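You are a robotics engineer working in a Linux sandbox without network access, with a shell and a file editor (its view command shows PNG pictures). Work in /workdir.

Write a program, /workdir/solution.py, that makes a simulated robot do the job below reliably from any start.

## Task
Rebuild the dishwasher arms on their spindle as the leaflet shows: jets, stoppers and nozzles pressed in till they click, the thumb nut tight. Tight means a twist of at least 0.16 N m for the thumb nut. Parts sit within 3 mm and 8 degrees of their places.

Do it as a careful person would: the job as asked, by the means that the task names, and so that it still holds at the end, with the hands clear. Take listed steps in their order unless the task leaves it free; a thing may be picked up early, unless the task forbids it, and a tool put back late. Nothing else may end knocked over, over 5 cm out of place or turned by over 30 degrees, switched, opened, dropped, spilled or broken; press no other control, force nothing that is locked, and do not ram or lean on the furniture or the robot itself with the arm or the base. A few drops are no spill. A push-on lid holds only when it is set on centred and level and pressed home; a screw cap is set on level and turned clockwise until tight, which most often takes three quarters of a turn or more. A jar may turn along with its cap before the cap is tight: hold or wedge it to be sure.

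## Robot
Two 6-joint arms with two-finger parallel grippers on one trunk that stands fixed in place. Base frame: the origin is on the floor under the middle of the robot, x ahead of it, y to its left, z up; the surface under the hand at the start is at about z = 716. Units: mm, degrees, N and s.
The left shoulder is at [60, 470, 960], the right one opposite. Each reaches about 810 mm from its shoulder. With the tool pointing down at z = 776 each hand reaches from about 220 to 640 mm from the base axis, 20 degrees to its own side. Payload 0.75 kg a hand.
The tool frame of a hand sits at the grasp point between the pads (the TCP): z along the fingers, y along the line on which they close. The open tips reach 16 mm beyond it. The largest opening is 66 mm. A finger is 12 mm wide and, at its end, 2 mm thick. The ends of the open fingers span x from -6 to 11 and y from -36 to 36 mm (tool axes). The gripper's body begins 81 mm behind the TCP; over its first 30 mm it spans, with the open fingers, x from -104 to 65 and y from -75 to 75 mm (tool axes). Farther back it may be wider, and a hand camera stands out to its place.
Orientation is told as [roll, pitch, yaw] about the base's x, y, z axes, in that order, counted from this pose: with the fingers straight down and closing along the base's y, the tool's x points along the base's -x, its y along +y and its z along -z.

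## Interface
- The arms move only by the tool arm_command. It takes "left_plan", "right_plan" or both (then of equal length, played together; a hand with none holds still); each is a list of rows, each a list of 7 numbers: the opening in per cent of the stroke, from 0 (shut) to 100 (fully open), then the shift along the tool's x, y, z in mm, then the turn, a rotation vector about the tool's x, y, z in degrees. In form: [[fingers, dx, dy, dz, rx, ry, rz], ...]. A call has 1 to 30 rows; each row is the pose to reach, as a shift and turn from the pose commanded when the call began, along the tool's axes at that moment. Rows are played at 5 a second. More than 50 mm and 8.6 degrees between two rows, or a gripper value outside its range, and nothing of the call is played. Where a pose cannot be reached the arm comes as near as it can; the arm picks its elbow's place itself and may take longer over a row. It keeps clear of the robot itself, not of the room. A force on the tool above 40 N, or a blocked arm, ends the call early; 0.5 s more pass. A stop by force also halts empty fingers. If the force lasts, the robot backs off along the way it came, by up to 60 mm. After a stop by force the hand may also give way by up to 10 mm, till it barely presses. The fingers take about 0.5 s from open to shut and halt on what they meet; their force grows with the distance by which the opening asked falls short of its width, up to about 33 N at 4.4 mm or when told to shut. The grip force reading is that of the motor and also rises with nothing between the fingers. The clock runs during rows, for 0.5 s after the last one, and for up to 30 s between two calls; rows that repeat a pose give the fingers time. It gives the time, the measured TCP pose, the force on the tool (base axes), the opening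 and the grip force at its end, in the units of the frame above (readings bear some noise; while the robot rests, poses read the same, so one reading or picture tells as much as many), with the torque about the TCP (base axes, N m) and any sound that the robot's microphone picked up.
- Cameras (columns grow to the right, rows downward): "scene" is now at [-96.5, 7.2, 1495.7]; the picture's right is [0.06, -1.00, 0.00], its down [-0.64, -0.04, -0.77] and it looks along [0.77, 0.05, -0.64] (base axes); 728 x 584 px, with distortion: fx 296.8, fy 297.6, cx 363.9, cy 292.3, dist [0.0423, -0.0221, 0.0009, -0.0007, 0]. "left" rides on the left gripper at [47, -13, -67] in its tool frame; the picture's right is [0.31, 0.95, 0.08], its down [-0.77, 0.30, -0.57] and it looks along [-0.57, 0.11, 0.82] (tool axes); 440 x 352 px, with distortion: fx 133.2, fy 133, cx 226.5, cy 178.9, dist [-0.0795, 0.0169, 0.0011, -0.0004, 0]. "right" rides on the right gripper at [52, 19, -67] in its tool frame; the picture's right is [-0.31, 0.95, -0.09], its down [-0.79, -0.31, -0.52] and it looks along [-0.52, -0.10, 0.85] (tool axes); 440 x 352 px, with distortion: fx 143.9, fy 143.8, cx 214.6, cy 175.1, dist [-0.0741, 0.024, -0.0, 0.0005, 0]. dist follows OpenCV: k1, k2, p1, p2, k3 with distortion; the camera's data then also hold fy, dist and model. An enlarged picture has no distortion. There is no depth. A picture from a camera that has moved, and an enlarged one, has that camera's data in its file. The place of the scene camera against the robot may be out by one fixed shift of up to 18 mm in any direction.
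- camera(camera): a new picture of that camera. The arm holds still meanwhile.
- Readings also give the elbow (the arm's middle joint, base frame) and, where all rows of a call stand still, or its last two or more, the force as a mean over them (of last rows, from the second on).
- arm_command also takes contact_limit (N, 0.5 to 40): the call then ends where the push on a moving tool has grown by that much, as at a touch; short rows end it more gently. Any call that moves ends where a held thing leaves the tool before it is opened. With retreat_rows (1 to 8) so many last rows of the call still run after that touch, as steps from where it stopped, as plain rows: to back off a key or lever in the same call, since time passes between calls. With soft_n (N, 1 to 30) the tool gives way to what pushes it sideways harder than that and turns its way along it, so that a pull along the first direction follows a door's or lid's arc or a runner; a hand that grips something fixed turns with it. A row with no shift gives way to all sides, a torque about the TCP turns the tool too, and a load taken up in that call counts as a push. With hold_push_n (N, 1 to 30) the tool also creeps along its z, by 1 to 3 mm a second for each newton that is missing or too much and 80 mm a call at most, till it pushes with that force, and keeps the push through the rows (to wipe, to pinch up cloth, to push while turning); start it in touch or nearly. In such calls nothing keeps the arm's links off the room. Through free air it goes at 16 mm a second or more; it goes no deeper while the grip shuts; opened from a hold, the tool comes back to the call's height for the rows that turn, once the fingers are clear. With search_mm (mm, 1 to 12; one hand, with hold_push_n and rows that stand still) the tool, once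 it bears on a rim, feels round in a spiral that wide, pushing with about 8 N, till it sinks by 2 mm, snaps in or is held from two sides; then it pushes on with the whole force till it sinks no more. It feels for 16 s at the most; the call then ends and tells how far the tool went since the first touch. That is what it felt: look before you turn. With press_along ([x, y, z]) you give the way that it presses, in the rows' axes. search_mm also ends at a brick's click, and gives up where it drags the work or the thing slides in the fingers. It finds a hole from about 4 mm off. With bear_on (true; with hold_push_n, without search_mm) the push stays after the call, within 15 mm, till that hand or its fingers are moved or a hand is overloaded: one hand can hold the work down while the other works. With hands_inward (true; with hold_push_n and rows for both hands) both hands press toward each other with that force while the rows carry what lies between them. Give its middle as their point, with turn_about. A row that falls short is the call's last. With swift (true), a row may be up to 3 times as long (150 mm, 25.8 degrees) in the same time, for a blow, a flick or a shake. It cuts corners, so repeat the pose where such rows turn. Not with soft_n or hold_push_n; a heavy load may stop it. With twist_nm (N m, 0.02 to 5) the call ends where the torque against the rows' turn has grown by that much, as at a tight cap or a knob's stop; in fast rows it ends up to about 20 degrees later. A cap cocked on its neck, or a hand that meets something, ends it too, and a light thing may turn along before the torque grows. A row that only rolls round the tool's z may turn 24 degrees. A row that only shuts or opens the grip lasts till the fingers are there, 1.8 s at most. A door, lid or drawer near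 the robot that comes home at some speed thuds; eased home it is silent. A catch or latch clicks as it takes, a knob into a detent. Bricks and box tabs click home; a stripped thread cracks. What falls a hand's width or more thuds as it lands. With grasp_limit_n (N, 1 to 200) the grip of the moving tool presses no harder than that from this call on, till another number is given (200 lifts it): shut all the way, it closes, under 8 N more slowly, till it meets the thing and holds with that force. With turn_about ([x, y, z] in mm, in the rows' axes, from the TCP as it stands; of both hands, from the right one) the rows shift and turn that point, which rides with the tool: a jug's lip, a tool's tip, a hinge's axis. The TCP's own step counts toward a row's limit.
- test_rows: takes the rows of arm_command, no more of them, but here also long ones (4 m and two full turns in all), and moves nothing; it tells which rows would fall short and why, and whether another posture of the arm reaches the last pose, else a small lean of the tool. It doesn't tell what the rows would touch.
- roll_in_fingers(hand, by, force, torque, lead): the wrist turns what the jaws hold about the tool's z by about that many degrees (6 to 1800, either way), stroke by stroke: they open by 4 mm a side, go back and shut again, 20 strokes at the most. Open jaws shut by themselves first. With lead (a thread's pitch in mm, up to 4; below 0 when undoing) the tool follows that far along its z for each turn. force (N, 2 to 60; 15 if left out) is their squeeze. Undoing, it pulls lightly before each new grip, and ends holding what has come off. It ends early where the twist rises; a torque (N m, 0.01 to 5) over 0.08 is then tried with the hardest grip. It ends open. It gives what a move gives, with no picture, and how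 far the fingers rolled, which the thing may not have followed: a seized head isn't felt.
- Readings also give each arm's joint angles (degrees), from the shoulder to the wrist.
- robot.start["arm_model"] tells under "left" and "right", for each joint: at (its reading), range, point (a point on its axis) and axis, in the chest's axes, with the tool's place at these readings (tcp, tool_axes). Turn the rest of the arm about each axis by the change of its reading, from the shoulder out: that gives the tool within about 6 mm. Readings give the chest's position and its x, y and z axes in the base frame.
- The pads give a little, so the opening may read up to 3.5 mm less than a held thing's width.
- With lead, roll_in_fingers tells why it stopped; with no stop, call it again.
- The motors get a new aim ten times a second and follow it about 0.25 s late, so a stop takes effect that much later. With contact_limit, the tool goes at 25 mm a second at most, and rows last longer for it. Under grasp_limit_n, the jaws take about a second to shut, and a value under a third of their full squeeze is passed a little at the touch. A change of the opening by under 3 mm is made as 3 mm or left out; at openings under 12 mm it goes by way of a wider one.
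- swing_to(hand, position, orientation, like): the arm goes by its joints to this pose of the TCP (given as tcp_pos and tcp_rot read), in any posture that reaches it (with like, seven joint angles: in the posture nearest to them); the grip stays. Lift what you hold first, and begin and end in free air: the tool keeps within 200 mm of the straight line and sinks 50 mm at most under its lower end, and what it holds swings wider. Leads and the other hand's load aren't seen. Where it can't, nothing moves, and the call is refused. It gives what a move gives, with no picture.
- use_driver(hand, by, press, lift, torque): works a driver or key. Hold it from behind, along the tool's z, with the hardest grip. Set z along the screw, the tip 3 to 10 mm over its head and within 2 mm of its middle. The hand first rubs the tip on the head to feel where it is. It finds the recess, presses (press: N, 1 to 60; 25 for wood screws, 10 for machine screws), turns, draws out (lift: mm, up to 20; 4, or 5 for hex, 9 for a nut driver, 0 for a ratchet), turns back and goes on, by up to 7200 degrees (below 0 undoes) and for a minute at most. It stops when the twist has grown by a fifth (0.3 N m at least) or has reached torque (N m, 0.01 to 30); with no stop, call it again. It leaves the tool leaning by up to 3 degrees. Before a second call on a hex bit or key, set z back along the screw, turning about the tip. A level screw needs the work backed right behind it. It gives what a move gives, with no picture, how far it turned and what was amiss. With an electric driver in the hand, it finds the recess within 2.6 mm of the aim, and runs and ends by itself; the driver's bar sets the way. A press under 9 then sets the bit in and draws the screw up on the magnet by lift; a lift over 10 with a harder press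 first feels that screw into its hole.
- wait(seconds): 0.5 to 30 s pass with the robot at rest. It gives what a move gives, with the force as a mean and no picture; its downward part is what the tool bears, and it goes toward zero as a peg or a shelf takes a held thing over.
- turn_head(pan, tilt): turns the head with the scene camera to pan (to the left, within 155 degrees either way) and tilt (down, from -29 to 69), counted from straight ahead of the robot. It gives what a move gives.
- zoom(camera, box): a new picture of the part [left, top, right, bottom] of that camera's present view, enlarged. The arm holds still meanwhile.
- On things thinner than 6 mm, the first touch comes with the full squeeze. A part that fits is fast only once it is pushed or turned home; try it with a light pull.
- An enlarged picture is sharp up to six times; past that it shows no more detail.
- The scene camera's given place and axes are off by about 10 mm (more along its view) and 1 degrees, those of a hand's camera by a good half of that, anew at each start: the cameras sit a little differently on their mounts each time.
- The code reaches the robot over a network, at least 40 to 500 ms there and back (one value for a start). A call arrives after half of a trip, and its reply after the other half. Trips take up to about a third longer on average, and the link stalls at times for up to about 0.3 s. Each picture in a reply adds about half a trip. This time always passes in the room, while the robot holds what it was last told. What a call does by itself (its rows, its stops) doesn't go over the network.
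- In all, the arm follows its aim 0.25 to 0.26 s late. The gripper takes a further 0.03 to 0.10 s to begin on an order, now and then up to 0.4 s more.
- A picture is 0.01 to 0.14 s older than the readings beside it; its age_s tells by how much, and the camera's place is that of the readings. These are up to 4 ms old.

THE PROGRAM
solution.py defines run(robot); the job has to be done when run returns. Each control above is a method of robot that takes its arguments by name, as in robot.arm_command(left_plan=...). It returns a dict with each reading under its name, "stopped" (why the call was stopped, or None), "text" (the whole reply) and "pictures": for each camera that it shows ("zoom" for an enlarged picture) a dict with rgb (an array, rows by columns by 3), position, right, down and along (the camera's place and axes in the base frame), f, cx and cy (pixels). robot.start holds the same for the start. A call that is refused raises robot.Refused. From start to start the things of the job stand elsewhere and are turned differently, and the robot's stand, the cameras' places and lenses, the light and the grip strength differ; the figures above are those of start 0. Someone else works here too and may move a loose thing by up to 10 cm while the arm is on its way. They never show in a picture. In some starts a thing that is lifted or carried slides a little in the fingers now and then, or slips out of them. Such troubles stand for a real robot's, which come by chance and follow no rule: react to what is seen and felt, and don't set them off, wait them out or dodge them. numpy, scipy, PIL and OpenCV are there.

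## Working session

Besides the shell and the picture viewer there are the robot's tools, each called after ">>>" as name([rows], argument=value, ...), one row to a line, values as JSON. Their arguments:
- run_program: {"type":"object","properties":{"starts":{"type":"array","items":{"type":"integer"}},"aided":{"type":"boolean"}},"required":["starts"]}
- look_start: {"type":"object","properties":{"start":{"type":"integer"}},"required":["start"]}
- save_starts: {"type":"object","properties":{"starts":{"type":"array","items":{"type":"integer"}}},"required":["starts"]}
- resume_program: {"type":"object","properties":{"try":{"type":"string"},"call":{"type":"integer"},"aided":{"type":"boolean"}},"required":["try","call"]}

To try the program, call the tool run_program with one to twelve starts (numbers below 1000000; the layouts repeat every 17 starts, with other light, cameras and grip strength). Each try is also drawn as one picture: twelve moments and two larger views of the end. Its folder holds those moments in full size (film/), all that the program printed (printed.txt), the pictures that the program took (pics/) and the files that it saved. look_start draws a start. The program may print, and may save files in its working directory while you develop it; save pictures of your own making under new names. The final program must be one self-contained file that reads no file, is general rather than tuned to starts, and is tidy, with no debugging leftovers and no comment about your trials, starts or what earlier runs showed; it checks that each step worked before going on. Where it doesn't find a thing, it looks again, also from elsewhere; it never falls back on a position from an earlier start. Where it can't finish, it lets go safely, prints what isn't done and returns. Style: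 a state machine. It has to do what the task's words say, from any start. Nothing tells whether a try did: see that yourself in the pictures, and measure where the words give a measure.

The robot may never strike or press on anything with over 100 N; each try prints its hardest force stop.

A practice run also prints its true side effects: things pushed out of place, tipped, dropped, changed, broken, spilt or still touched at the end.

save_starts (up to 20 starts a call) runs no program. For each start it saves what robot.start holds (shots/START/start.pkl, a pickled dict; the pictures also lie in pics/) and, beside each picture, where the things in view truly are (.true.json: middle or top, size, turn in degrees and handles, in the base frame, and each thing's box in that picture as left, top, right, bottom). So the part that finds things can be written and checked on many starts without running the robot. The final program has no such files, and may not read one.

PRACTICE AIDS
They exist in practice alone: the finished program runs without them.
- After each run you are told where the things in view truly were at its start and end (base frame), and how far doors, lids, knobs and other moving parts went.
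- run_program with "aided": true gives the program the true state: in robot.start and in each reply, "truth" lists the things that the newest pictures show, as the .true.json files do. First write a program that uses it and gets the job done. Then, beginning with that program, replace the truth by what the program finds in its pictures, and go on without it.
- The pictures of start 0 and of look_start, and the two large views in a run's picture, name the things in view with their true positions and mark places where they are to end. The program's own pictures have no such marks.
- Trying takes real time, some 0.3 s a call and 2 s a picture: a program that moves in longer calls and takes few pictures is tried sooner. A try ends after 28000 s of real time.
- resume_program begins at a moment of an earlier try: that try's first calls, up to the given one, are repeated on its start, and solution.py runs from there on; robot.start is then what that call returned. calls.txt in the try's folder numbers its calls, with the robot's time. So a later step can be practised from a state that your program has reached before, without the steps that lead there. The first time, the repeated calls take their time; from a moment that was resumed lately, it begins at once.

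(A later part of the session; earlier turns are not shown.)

>>> run_program(starts=[37,40,43,44,45,46,47,48,49,52], aided=true)

```text
start 37: the program ran to its end; ended at 2167 s after 1732 calls; force stops 0; side effects: none; picture: runs/055_start37/film.png
truly, at the start (base frame, mm): thrust washer middle [454.0, 146.0, 721.0], turned -95.0 degrees; wash arm middle [485.0, -97.0, 731.0], turned -98.0 degrees; spacer bush middle [498.0, 132.0, 726.0], turned -100.0 degrees; rinse arm middle [564.0, -71.0, 728.0], turned -87.0 degrees; wash jet middle [391.0, -395.0, 736.0], turned 18.0 degrees; wash jet middle [329.0, -387.0, 735.0], turned -37.0 degrees; wash jet middle [365.0, -360.0, 735.0], turned 51.0 degrees; wash jet middle [253.0, 200.0, 735.0], turned -162.0 degrees; wash jet middle [343.0, 201.0, 735.0], turned -170.0 degrees; wash jet middle [344.0, 157.0, 735.0], turned 165.0 degrees; clean-out stopper middle [401.0, -333.0, 735.0], turned -142.0 degrees; clean-out stopper middle [427.0, -369.0, 735.0], turned -79.0 degrees; rinse nozzle middle [299.0, 156.0, 735.0], turned -39.0 degrees; rinse nozzle middle [298.0, 200.0, 735.0], turned -145.0 degrees; rinse nozzle middle [355.0, -422.0, 735.0], turned -76.0 degrees; rinse nozzle middle [254.0, 156.0, 735.0], turned 106.0 degrees
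truly, at the end (base frame, mm): thrust washer middle [408.0, -97.0, 756.0], turned -171.0 degrees; wash arm middle [408.0, -98.0, 772.0], turned -88.0 degrees; spacer bush middle [408.0, -97.0, 793.0], turned -162.0 degrees; rinse arm middle [407.0, -97.0, 811.0], turned -88.0 degrees; wash jet middle [411.0, -153.0, 780.0], turned 175.0 degrees; wash jet middle [414.0, -233.0, 780.0], turned 17.0 degrees; wash jet middle [412.0, -193.0, 780.0], turned -151.0 degrees; wash jet middle [404.0, -3.0, 780.0], turned -72.0 degrees; wash jet middle [403.0, 37.0, 780.0], turned -177.0 degrees; wash jet middle [406.0, -43.0, 780.0], turned 176.0 degrees; clean-out stopper middle [416.0, -271.0, 780.0], turned -64.0 degrees; clean-out stopper middle [401.0, 76.0, 780.0], turned 8.0 degrees; rinse nozzle middle [405.0, -22.0, 819.0], turned -18.0 degrees; rinse nozzle middle [403.0, 43.0, 818.0], turned -145.0 degrees; rinse nozzle middle [412.0, -237.0, 819.0], turned -48.0 degrees; rinse nozzle middle [410.0, -172.0, 818.0], turned 25.0 degrees
The spray arms are rebuilt.

start 40: the program ran to its end; ended at 2621 s after 2194 calls; force stops 0; side effects: none; picture: runs/055_start40/film.png
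truly, at the start (base frame, mm): thrust washer middle [578.0, 67.0, 719.0], turned -78.0 degrees; wash arm middle [558.0, -159.0, 729.0], turned -97.0 degrees; spacer bush middle [576.0, 162.0, 724.0], turned -103.0 degrees; rinse arm middle [622.0, -165.0, 726.0], turned -92.0 degrees; wash jet middle [456.0, -482.0, 733.0], turned -44.0 degrees; wash jet middle [441.0, 67.0, 733.0], turned 58.0 degrees; wash jet middle [395.0, -467.0, 733.0], turned -11.0 degrees; wash jet middle [423.0, 107.0, 733.0], turned 128.0 degrees; wash jet middle [506.0, 143.0, 733.0], turned -11.0 degrees; wash jet middle [523.0, 103.0, 733.0], turned 15.0 degrees; clean-out stopper middle [473.0, -421.0, 733.0], turned -99.0 degrees; clean-out stopper middle [495.0, -459.0, 733.0], turned -68.0 degrees; rinse nozzle middle [434.0, -444.0, 733.0], turned 64.0 degrees; rinse nozzle middle [417.0, -505.0, 733.0], turned -24.0 degrees; rinse nozzle middle [482.0, 85.0, 733.0], turned -4.0 degrees; rinse nozzle middle [465.0, 125.0, 733.0], turned 57.0 degrees
truly, at the end (base frame, mm): thrust washer middle [460.0, -159.0, 754.0], turned 169.0 degrees; wash arm middle [461.0, -159.0, 770.0], turned -92.0 degrees; spacer bush middle [460.0, -159.0, 791.0], turned -165.0 degrees; rinse arm middle [461.0, -159.0, 809.0], turned -92.0 degrees; wash jet middle [457.0, -254.0, 778.0], turned 93.0 degrees; wash jet middle [459.0, -214.0, 778.0], turned 41.0 degrees; wash jet middle [456.0, -294.0, 778.0], turned 52.0 degrees; wash jet middle [466.0, -24.0, 778.0], turned -98.0 degrees; wash jet middle [464.0, -64.0, 778.0], turned -54.0 degrees; wash jet middle [463.0, -104.0, 778.0], turned -77.0 degrees; clean-out stopper middle [454.0, -333.0, 778.0], turned -15.0 degrees; clean-out stopper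 middle [467.0, 15.0, 778.0], turned 22.0 degrees; rinse nozzle middle [455.0, -299.0, 816.0], turned 113.0 degrees; rinse nozzle middle [457.0, -234.0, 816.0], turned -38.0 degrees; rinse nozzle middle [464.0, -84.0, 816.0], turned -71.0 degrees; rinse nozzle middle [466.0, -19.0, 816.0], turned 51.0 degrees
The spray arms are rebuilt.

start 43: the program ran to its end; ended at 2008 s after 1790 calls; force stops 0; side effects: none; picture: runs/055_start43/film.png
truly, at the start (base frame, mm): thrust washer middle [572.0, 31.0, 720.0], turned -99.0 degrees; wash arm middle [476.0, -194.0, 730.0], turned -103.0 degrees; spacer bush middle [508.0, -506.0, 725.0], turned -67.0 degrees; rinse arm middle [543.0, -221.0, 727.0], turned -97.0 degrees; wash jet middle [371.0, -504.0, 735.0], turned -48.0 degrees; wash jet middle [311.0, 66.0, 734.0], turned 91.0 degrees; wash jet middle [374.0, 75.0, 734.0], turned 36.0 degrees; wash jet middle [337.0, -533.0, 734.0], turned 29.0 degrees; wash jet middle [410.0, 49.0, 734.0], turned -1.0 degrees; wash jet middle [384.0, 13.0, 734.0], turned -85.0 degrees; clean-out stopper middle [377.0, -441.0, 734.0], turned -55.0 degrees; clean-out stopper middle [405.0, -474.0, 734.0], turned 82.0 degrees; rinse nozzle middle [309.0, -500.0, 734.0], turned -146.0 degrees; rinse nozzle middle [348.0, 40.0, 734.0], turned 58.0 degrees; rinse nozzle middle [343.0, -470.0, 734.0], turned -15.0 degrees; rinse nozzle middle [337.0, 102.0, 734.0], turned 69.0 degrees
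truly, at the end (base frame, mm): thrust washer middle [405.0, -186.0, 755.0], turned 177.0 degrees; wash arm middle [405.0, -186.0, 771.0], turned -98.0 degrees; spacer bush middle [405.0, -185.0, 792.0], turned -44.0 degrees; rinse arm middle [405.0, -186.0, 810.0], turned -98.0 degrees; wash jet middle [392.0, -280.0, 779.0], turned 37.0 degrees; wash jet middle [418.0, -92.0, 779.0], turned 81.0 degrees; wash jet middle [424.0, -53.0, 779.0], turned 36.0 degrees; wash jet middle [387.0, -320.0, 779.0], turned 73.0 degrees; wash jet middle [413.0, -132.0, 779.0], turned -34.0 degrees; wash jet middle [398.0, -241.0, 779.0], turned -87.0 degrees; clean-out stopper middle [382.0, -359.0, 779.0], turned 7.0 degrees; clean-out stopper middle [429.0, -14.0, 779.0], turned 138.0 degrees; rinse nozzle middle [394.0, -260.0, 818.0], turned -89.0 degrees; rinse nozzle middle [415.0, -111.0, 818.0], turned 56.0 degrees; rinse nozzle middle [386.0, -324.0, 818.0], turned 16.0 degrees; rinse nozzle middle [424.0, -47.0, 817.0], turned 69.0 degrees
The spray arms are rebuilt.

start 44: the program ran to its end; ended at 1994 s after 1869 calls; force stops 0; side effects: none; picture: runs/055_start44/film.png
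truly, at the start (base frame, mm): thrust washer middle [570.0, 127.0, 718.0], turned -110.0 degrees; wash arm middle [539.0, -183.0, 728.0], turned -98.0 degrees; spacer bush middle [639.0, 159.0, 723.0], turned -133.0 degrees; rinse arm middle [607.0, -141.0, 725.0], turned -98.0 degrees; wash jet middle [386.0, -429.0, 732.0], turned -123.0 degrees; wash jet middle [365.0, 169.0, 732.0], turned -152.0 degrees; wash jet middle [418.0, -397.0, 732.0], turned 134.0 degrees; wash jet middle [323.0, 154.0, 732.0], turned 1.0 degrees; wash jet middle [408.0, 184.0, 732.0], turned -144.0 degrees; wash jet middle [422.0, 142.0, 732.0], turned -1.0 degrees; clean-out stopper middle [419.0, -334.0, 732.0], turned -14.0 degrees; clean-out stopper middle [450.0, -365.0, 732.0], turned 158.0 degrees; rinse nozzle middle [380.0, 127.0, 732.0], turned 143.0 degrees; rinse nozzle middle [387.0, -366.0, 732.0], turned -70.0 degrees; rinse nozzle middle [337.0, 112.0, 732.0], turned -153.0 degrees; rinse nozzle middle [355.0, -397.0, 732.0], turned 89.0 degrees
truly, at the end (base frame, mm): thrust washer middle [457.0, -157.0, 753.0], turned 129.0 degrees; wash arm middle [457.0, -157.0, 769.0], turned -93.0 degrees; spacer bush middle [457.0, -157.0, 790.0], turned 143.0 degrees; rinse arm middle [458.0, -156.0, 808.0], turned -93.0 degrees; wash jet middle [450.0, -291.0, 777.0], turned -71.0 degrees; wash jet middle [463.0, -62.0, 777.0], turned 175.0 degrees; wash jet middle [452.0, -252.0, 777.0], turned -118.0 degrees; wash jet middle [461.0, -102.0, 777.0], turned -14.0 degrees; wash jet middle [465.0, -22.0, 777.0], turned -178.0 degrees; wash jet middle [454.0, -212.0, 777.0], turned -21.0 degrees; clean-out stopper middle [467.0, 17.0, 777.0], turned 65.0 degrees; clean-out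 stopper middle [448.0, -330.0, 777.0], turned -139.0 degrees; rinse nozzle middle [465.0, -17.0, 815.0], turned 139.0 degrees; rinse nozzle middle [454.0, -231.0, 815.0], turned -47.0 degrees; rinse nozzle middle [462.0, -81.0, 815.0], turned -167.0 degrees; rinse nozzle middle [450.0, -296.0, 815.0], turned 142.0 degrees
The spray arms are rebuilt.

start 45: the program ran to its end; ended at 1984 s after 1728 calls; force stops 0; side effects: none; picture: runs/055_start45/film.png
truly, at the start (base frame, mm): thrust washer middle [521.0, 99.0, 719.0], turned -126.0 degrees; wash arm middle [582.0, -232.0, 729.0], turned -101.0 degrees; spacer bush middle [412.0, -476.0, 724.0], turned -108.0 degrees; rinse arm middle [518.0, -191.0, 726.0], turned -94.0 degrees; wash jet middle [387.0, 45.0, 733.0], turned 177.0 degrees; wash jet middle [282.0, -485.0, 733.0], turned 130.0 degrees; wash jet middle [343.0, 36.0, 733.0], turned 54.0 degrees; wash jet middle [334.0, 79.0, 733.0], turned -94.0 degrees; wash jet middle [378.0, 88.0, 733.0], turned 115.0 degrees; wash jet middle [364.0, -449.0, 733.0], turned -78.0 degrees; clean-out stopper middle [422.0, 98.0, 733.0], turned 171.0 degrees; clean-out stopper middle [431.0, 55.0, 733.0], turned -87.0 degrees; rinse nozzle middle [347.0, -409.0, 733.0], turned -150.0 degrees; rinse nozzle middle [306.0, -427.0, 733.0], turned -75.0 degrees; rinse nozzle middle [323.0, -467.0, 733.0], turned 83.0 degrees; rinse nozzle middle [264.0, -445.0, 733.0], turned -15.0 degrees
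truly, at the end (base frame, mm): thrust washer middle [448.0, -196.0, 754.0], turned 113.0 degrees; wash arm middle [448.0, -196.0, 770.0], turned -97.0 degrees; spacer bush middle [448.0, -196.0, 791.0], turned -86.0 degrees; rinse arm middle [448.0, -196.0, 809.0], turned -98.0 degrees; wash jet middle [465.0, -62.0, 778.0], turned -90.0 degrees; wash jet middle [431.0, -330.0, 778.0], turned 150.0 degrees; wash jet middle [455.0, -142.0, 778.0], turned -160.0 degrees; wash jet middle [441.0, -251.0, 778.0], turned 17.0 degrees; wash jet middle [460.0, -102.0, 778.0], turned -133.0 degrees; wash jet middle [436.0, -290.0, 778.0], turned -40.0 degrees; clean-out stopper middle [426.0, -369.0, 778.0], turned -87.0 degrees; clean-out stopper middle [470.0, -24.0, 778.0], turned 14.0 degrees; rinse nozzle middle [467.0, -57.0, 816.0], turned -83.0 degrees; rinse nozzle middle [458.0, -122.0, 816.0], turned -34.0 degrees; rinse nozzle middle [428.0, -335.0, 816.0], turned 99.0 degrees; rinse nozzle middle [437.0, -270.0, 816.0], turned 4.0 degrees
The spray arms are rebuilt.

start 46: the program ran to its end; ended at 1891 s after 1862 calls; force stops 0; side effects: none; picture: runs/055_start46/film.png
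truly, at the start (base frame, mm): thrust washer middle [593.0, 94.0, 724.0], turned -107.0 degrees; wash arm middle [536.0, -151.0, 734.0], turned -106.0 degrees; spacer bush middle [594.0, -451.0, 729.0], turned -134.0 degrees; rinse arm middle [594.0, -215.0, 731.0], turned -89.0 degrees; wash jet middle [355.0, 96.0, 738.0], turned 51.0 degrees; wash jet middle [373.0, 56.0, 738.0], turned -40.0 degrees; wash jet middle [396.0, 115.0, 738.0], turned 17.0 degrees; wash jet middle [436.0, 134.0, 738.0], turned 59.0 degrees; wash jet middle [466.0, -459.0, 738.0], turned 25.0 degrees; wash jet middle [416.0, -421.0, 738.0], turned 79.0 degrees; clean-out stopper middle [505.0, -409.0, 738.0], turned -8.0 degrees; clean-out stopper middle [511.0, -453.0, 738.0], turned -44.0 degrees; rinse nozzle middle [422.0, -465.0, 738.0], turned -53.0 degrees; rinse nozzle middle [455.0, 94.0, 738.0], turned 171.0 degrees; rinse nozzle middle [461.0, -415.0, 738.0], turned -53.0 degrees; rinse nozzle middle [414.0, 75.0, 738.0], turned 68.0 degrees
truly, at the end (base frame, mm): thrust washer middle [467.0, -153.0, 759.0], turned 176.0 degrees; wash arm middle [467.0, -154.0, 775.0], turned -94.0 degrees; spacer bush middle [466.0, -153.0, 796.0], turned -108.0 degrees; rinse arm middle [466.0, -153.0, 814.0], turned -94.0 degrees; wash jet middle [470.0, -99.0, 783.0], turned 62.0 degrees; wash jet middle [463.0, -208.0, 783.0], turned -50.0 degrees; wash jet middle [473.0, -59.0, 783.0], turned -2.0 degrees; wash jet middle [475.0, -19.0, 783.0], turned 50.0 degrees; wash jet middle [460.0, -248.0, 783.0], turned -178.0 degrees; wash jet middle [458.0, -288.0, 783.0], turned 170.0 degrees; clean-out stopper middle [455.0, -327.0, 783.0], turned 102.0 degrees; clean-out stopper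 middle [478.0, 20.0, 783.0], turned 88.0 degrees; rinse nozzle middle [462.0, -228.0, 821.0], turned -19.0 degrees; rinse nozzle middle [475.0, -14.0, 821.0], turned -179.0 degrees; rinse nozzle middle [458.0, -293.0, 821.0], turned -46.0 degrees; rinse nozzle middle [471.0, -79.0, 821.0], turned 62.0 degrees
The spray arms are rebuilt.

start 47: the program ran to its end; ended at 2204 s after 1994 calls; force stops 0; side effects: none; picture: runs/055_start47/film.png
truly, at the start (base frame, mm): thrust washer middle [635.0, 89.0, 730.0], turned -109.0 degrees; wash arm middle [555.0, -173.0, 740.0], turned -84.0 degrees; spacer bush middle [496.0, -478.0, 735.0], turned -111.0 degrees; rinse arm middle [626.0, -174.0, 737.0], turned -80.0 degrees; wash jet middle [463.0, 78.0, 744.0], turned -47.0 degrees; wash jet middle [367.0, -330.0, 745.0], turned -148.0 degrees; wash jet middle [407.0, 107.0, 744.0], turned 89.0 degrees; wash jet middle [420.0, 65.0, 744.0], turned 163.0 degrees; wash jet middle [311.0, -360.0, 744.0], turned 149.0 degrees; wash jet middle [324.0, -318.0, 744.0], turned 90.0 degrees; clean-out stopper middle [410.0, -343.0, 744.0], turned 57.0 degrees; clean-out stopper middle [398.0, -385.0, 744.0], turned -157.0 degrees; rinse nozzle middle [355.0, -373.0, 744.0], turned -84.0 degrees; rinse nozzle middle [450.0, 120.0, 744.0], turned 122.0 degrees; rinse nozzle middle [364.0, 94.0, 744.0], turned 169.0 degrees; rinse nozzle middle [377.0, 52.0, 744.0], turned -87.0 degrees
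truly, at the end (base frame, mm): thrust washer middle [482.0, -162.0, 765.0], turned 163.0 degrees; wash arm middle [483.0, -162.0, 781.0], turned -94.0 degrees; spacer bush middle [483.0, -162.0, 802.0], turned -90.0 degrees; rinse arm middle [483.0, -162.0, 820.0], turned -94.0 degrees; wash jet middle [489.0, -68.0, 789.0], turned -118.0 degrees; wash jet middle [479.0, -217.0, 789.0], turned -10.0 degrees; wash jet middle [492.0, -28.0, 789.0], turned 88.0 degrees; wash jet middle [486.0, -107.0, 789.0], turned -169.0 degrees; wash jet middle [476.0, -257.0, 789.0], turned -50.0 degrees; wash jet middle [473.0, -297.0, 789.0], turned -161.0 degrees; clean-out stopper middle [471.0, -336.0, 789.0], turned -180.0 degrees; clean-out stopper middle [495.0, 11.0, 789.0], turned -13.0 degrees; rinse nozzle middle [473.0, -302.0, 827.0], turned -68.0 degrees; rinse nozzle middle [493.0, -22.0, 827.0], turned 63.0 degrees; rinse nozzle middle [488.0, -87.0, 827.0], turned 156.0 degrees; rinse nozzle middle [478.0, -237.0, 827.0], turned -107.0 degrees
The spray arms are rebuilt.

start 48: the program ran to its end; ended at 2306 s after 1964 calls; force stops 0; side effects: none; picture: runs/055_start48/film.png
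truly, at the start (base frame, mm): thrust washer middle [536.0, 107.0, 726.0], turned -110.0 degrees; wash arm middle [522.0, -167.0, 736.0], turned -82.0 degrees; spacer bush middle [611.0, 28.0, 731.0], turned -58.0 degrees; rinse arm middle [626.0, -193.0, 733.0], turned -85.0 degrees; wash jet middle [352.0, 55.0, 740.0], turned -125.0 degrees; wash jet middle [384.0, 24.0, 740.0], turned -124.0 degrees; wash jet middle [415.0, 119.0, 740.0], turned 44.0 degrees; wash jet middle [406.0, -454.0, 740.0], turned 102.0 degrees; wash jet middle [411.0, -411.0, 740.0], turned 7.0 degrees; wash jet middle [446.0, 88.0, 740.0], turned 21.0 degrees; clean-out stopper middle [456.0, -416.0, 740.0], turned 27.0 degrees; clean-out stopper middle [451.0, -460.0, 740.0], turned -59.0 degrees; rinse nozzle middle [367.0, -405.0, 740.0], turned -150.0 degrees; rinse nozzle middle [361.0, -449.0, 740.0], turned 0.0 degrees; rinse nozzle middle [384.0, 87.0, 740.0], turned 31.0 degrees; rinse nozzle middle [415.0, 56.0, 740.0], turned 71.0 degrees
truly, at the end (base frame, mm): thrust washer middle [453.0, -164.0, 761.0], turned -152.0 degrees; wash arm middle [453.0, -164.0, 777.0], turned 85.0 degrees; spacer bush middle [453.0, -164.0, 798.0], turned -169.0 degrees; rinse arm middle [453.0, -164.0, 816.0], turned -95.0 degrees; wash jet middle [457.0, -109.0, 785.0], turned -109.0 degrees; wash jet middle [448.0, -219.0, 785.0], turned -134.0 degrees; wash jet middle [464.0, -30.0, 785.0], turned 6.0 degrees; wash jet middle [444.0, -259.0, 785.0], turned -84.0 degrees; wash jet middle [441.0, -299.0, 785.0], turned 108.0 degrees; wash jet middle [461.0, -69.0, 785.0], turned -18.0 degrees; clean-out stopper middle [438.0, -337.0, 785.0], turned 150.0 degrees; clean-out stopper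 middle [468.0, 9.0, 785.0], turned 98.0 degrees; rinse nozzle middle [440.0, -303.0, 823.0], turned -140.0 degrees; rinse nozzle middle [446.0, -239.0, 823.0], turned 55.0 degrees; rinse nozzle middle [466.0, -25.0, 823.0], turned 20.0 degrees; rinse nozzle middle [460.0, -89.0, 823.0], turned 80.0 degrees
The spray arms are rebuilt.

start 49: the program ran to its end; ended at 2275 s after 1999 calls; force stops 0; side effects: none; picture: runs/055_start49/film.png
truly, at the start (base frame, mm): thrust washer middle [519.0, 42.0, 722.0], turned -114.0 degrees; wash arm middle [545.0, -168.0, 732.0], turned -106.0 degrees; spacer bush middle [510.0, -422.0, 727.0], turned -126.0 degrees; rinse arm middle [617.0, -176.0, 729.0], turned -100.0 degrees; wash jet middle [402.0, 160.0, 736.0], turned 60.0 degrees; wash jet middle [397.0, -405.0, 736.0], turned -38.0 degrees; wash jet middle [435.0, 129.0, 736.0], turned 96.0 degrees; wash jet middle [346.0, -369.0, 736.0], turned -159.0 degrees; wash jet middle [353.0, -413.0, 736.0], turned -128.0 degrees; wash jet middle [390.0, -362.0, 736.0], turned 84.0 degrees; clean-out stopper middle [434.0, -355.0, 736.0], turned 27.0 degrees; clean-out stopper middle [441.0, -398.0, 736.0], turned -160.0 degrees; rinse nozzle middle [404.0, 97.0, 736.0], turned -114.0 degrees; rinse nozzle middle [467.0, 97.0, 736.0], turned -33.0 degrees; rinse nozzle middle [437.0, 66.0, 736.0], turned -24.0 degrees; rinse nozzle middle [372.0, 128.0, 736.0], turned -158.0 degrees
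truly, at the end (base frame, mm): thrust washer middle [466.0, -160.0, 757.0], turned -161.0 degrees; wash arm middle [466.0, -159.0, 773.0], turned 85.0 degrees; spacer bush middle [466.0, -159.0, 794.0], turned -87.0 degrees; rinse arm middle [465.0, -159.0, 812.0], turned -95.0 degrees; wash jet middle [477.0, -25.0, 781.0], turned 70.0 degrees; wash jet middle [470.0, -105.0, 781.0], turned 30.0 degrees; wash jet middle [474.0, -65.0, 781.0], turned 44.0 degrees; wash jet middle [454.0, -294.0, 781.0], turned -79.0 degrees; wash jet middle [458.0, -254.0, 781.0], turned -9.0 degrees; wash jet middle [461.0, -214.0, 781.0], turned -21.0 degrees; clean-out stopper middle [480.0, 14.0, 781.0], turned -178.0 degrees; clean-out stopper middle [451.0, -333.0, 781.0], turned -49.0 degrees; rinse nozzle middle [459.0, -234.0, 820.0], turned -164.0 degrees; rinse nozzle middle [471.0, -84.0, 819.0], turned -93.0 degrees; rinse nozzle middle [454.0, -299.0, 820.0], turned -79.0 degrees; rinse nozzle middle [476.0, -20.0, 819.0], turned 150.0 degrees
The spray arms are rebuilt.

start 52: the program ran to its end; ended at 1534 s after 1234 calls; force stops 1, the hardest at 40 N; side effects: none; picture: runs/055_start52/film.png
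truly, at the start (base frame, mm): thrust washer middle [511.0, 231.0, 723.0], turned -70.0 degrees; wash arm middle [538.0, -88.0, 733.0], turned -73.0 degrees; spacer bush middle [569.0, 195.0, 728.0], turned -101.0 degrees; rinse arm middle [612.0, -88.0, 730.0], turned -84.0 degrees; wash jet middle [317.0, 130.0, 737.0], turned -48.0 degrees; wash jet middle [336.0, -385.0, 737.0], turned 130.0 degrees; wash jet middle [346.0, 164.0, 737.0], turned -126.0 degrees; wash jet middle [352.0, -426.0, 737.0], turned -171.0 degrees; wash jet middle [375.0, 198.0, 737.0], turned 43.0 degrees; wash jet middle [409.0, 170.0, 737.0], turned -74.0 degrees; clean-out stopper middle [419.0, -352.0, 737.0], turned -22.0 degrees; clean-out stopper middle [435.0, -392.0, 737.0], turned 76.0 degrees; rinse nozzle middle [351.0, 101.0, 737.0], turned 58.0 degrees; rinse nozzle middle [380.0, 136.0, 737.0], turned 24.0 degrees; rinse nozzle middle [377.0, -368.0, 737.0], turned -78.0 degrees; rinse nozzle middle [394.0, -409.0, 737.0], turned -51.0 degrees
truly, at the end (base frame, mm): thrust washer middle [468.0, -94.0, 758.0], turned -124.0 degrees; wash arm middle [468.0, -94.0, 774.0], turned -96.0 degrees; spacer bush middle [569.0, 195.0, 728.0], turned -101.0 degrees; rinse arm middle [612.0, -88.0, 730.0], turned -84.0 degrees; wash jet middle [462.0, -149.0, 782.0], turned -76.0 degrees; wash jet middle [453.0, -228.0, 782.0], turned -163.0 degrees; wash jet middle [474.0, -40.0, 782.0], turned -152.0 degrees; wash jet middle [457.0, -189.0, 782.0], turned -82.0 degrees; wash jet middle [483.0, 40.0, 782.0], turned 36.0 degrees; wash jet middle [479.0, 0.0, 782.0], turned -81.0 degrees; clean-out stopper middle [448.0, -267.0, 782.0], turned 70.0 degrees; clean-out stopper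 middle [338.0, -82.0, 747.0], turned 164.0 degrees; rinse nozzle middle [345.0, 105.0, 737.0], turned 59.0 degrees; rinse nozzle middle [373.0, 140.0, 737.0], turned 25.0 degrees; rinse nozzle middle [522.0, -540.0, 731.0], turned -42.0 degrees; rinse nozzle middle [478.0, -565.0, 731.0], turned -4.0 degrees
Not done: 1 x stopper not fitted, 1 x spacer bush not fitted, 1 x rinse arm not fitted, 4 x nozzle not fitted, 1 x thumb nut not fitted, the wash arm is not in line, a rack is not back in its place. Last trouble: there is no way to grip the stopper.
```

```bash
cd /workdir && ls runs | grep ^055 && P='TROUBLE\|REFUSED\|fallen\|inspected\|rack back\|STATE poke\|PLAN draw' W=110 L=2500 dev/ov 055_start52
```

```text
055_start37
055_start40
055_start43
055_start44
055_start45
055_start46
055_start47
055_start48
055_start49
055_start52
055_start52: 711 STATE poke 835.5 real 1044|990 Tre is no way to grip the stopper|1000 fallen stopper [330.98 -68.67 6.09] [0 -0.01 1 ]|1004 inspected ('stopper' array([330.99 -45.98 13.15]) array([0.07 -0.91 0.4 ]))|1004 Tre is no way to grip the stopper|1014 fallen stopper [330.92 -68.77 6.08] [0 -0.01 1 ]|1018 inspected ('stopper' array([330.57 -45.99 13.25]) array([0.06 -0.91 0.4 ]))|1018 Tre is no way to grip the stopper|1028 fallen stopper [330.79 -68.87 6.11] [0 -0 1.]|1061 inspected ('stopper' array([330.3  -46.37 13.15]) array([0.09 -0.91 0.4 ]))|1061 Tre is no way to grip the stopper|1071 fallen stopper [330.73 -68.97 6.1 ] [0.01 -0 1 ]|1075 inspected ('stopper' array([330.99 -46.43 13.2 ]) array([0.05 -0.92 0.4 ]))|1075 Tre is no way to grip the stopper|1085 fallen stopper [330.68 -69.07 6.1 ] [0.01 -0 1 ]|1089 inspected ('stopper' array([330.15 -46.34 13.21]) array([0.09 -0.91 0.4 ]))|1089 Tre is no way to grip the stopper|1099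 fallen stopper [330.69 -69.18 6.06] [0 -0.01 1 ]|1132 inspected ('stopper' array([330.99 -46.5  13.25]) array([0.03 -0.92 0.39]))|1132 Tre is no way to grip the stopper|1142 fallen stopper [330.63 -69.25 6.11] [0 -0.01 1 ]|1146 inspected ('stopper' array([328.25 -47.14 13.22]) array([0.21 -0.9  0.39]))|1146 Tre is no way to grip the stopper|1156 fallen stopper [330.66 -69.36 6.07] [0 -0.01 1 ]|1160 inspected ('stopper' array([330.26 -46.53 13.2 ]) array([0.07 -0.91 0.4 ]))|1160 Tre is no way to grip the stopper|1170 fallen stopper [330.66 -69.42 6.05] [0 -0.01 1 ]|1203 inspected ('stopper' array([330.4  -46.74 13.15]) array([0.07 -0.91 0.4 ]))|1203 Tre is no way to grip the stopper|1213 fallen stopper [330.61 -69.51 6.06] [0 -0.01 1 ]|1217 inspected ('stopper' array([330.58 -46.78 13.28]) array([0.06 -0.92 0.39]))|1217 Tre is no way to grip the stopper|1227 fallen stopper [330.48 -69.6 6.11] [0 -0.01 1 ]|1231 inspected ('stopper' array([330.16 -46.95 13.18]) array([0.09 -0.91 0.4 ]))|1231 Tre is no way to grip the stopper|
```

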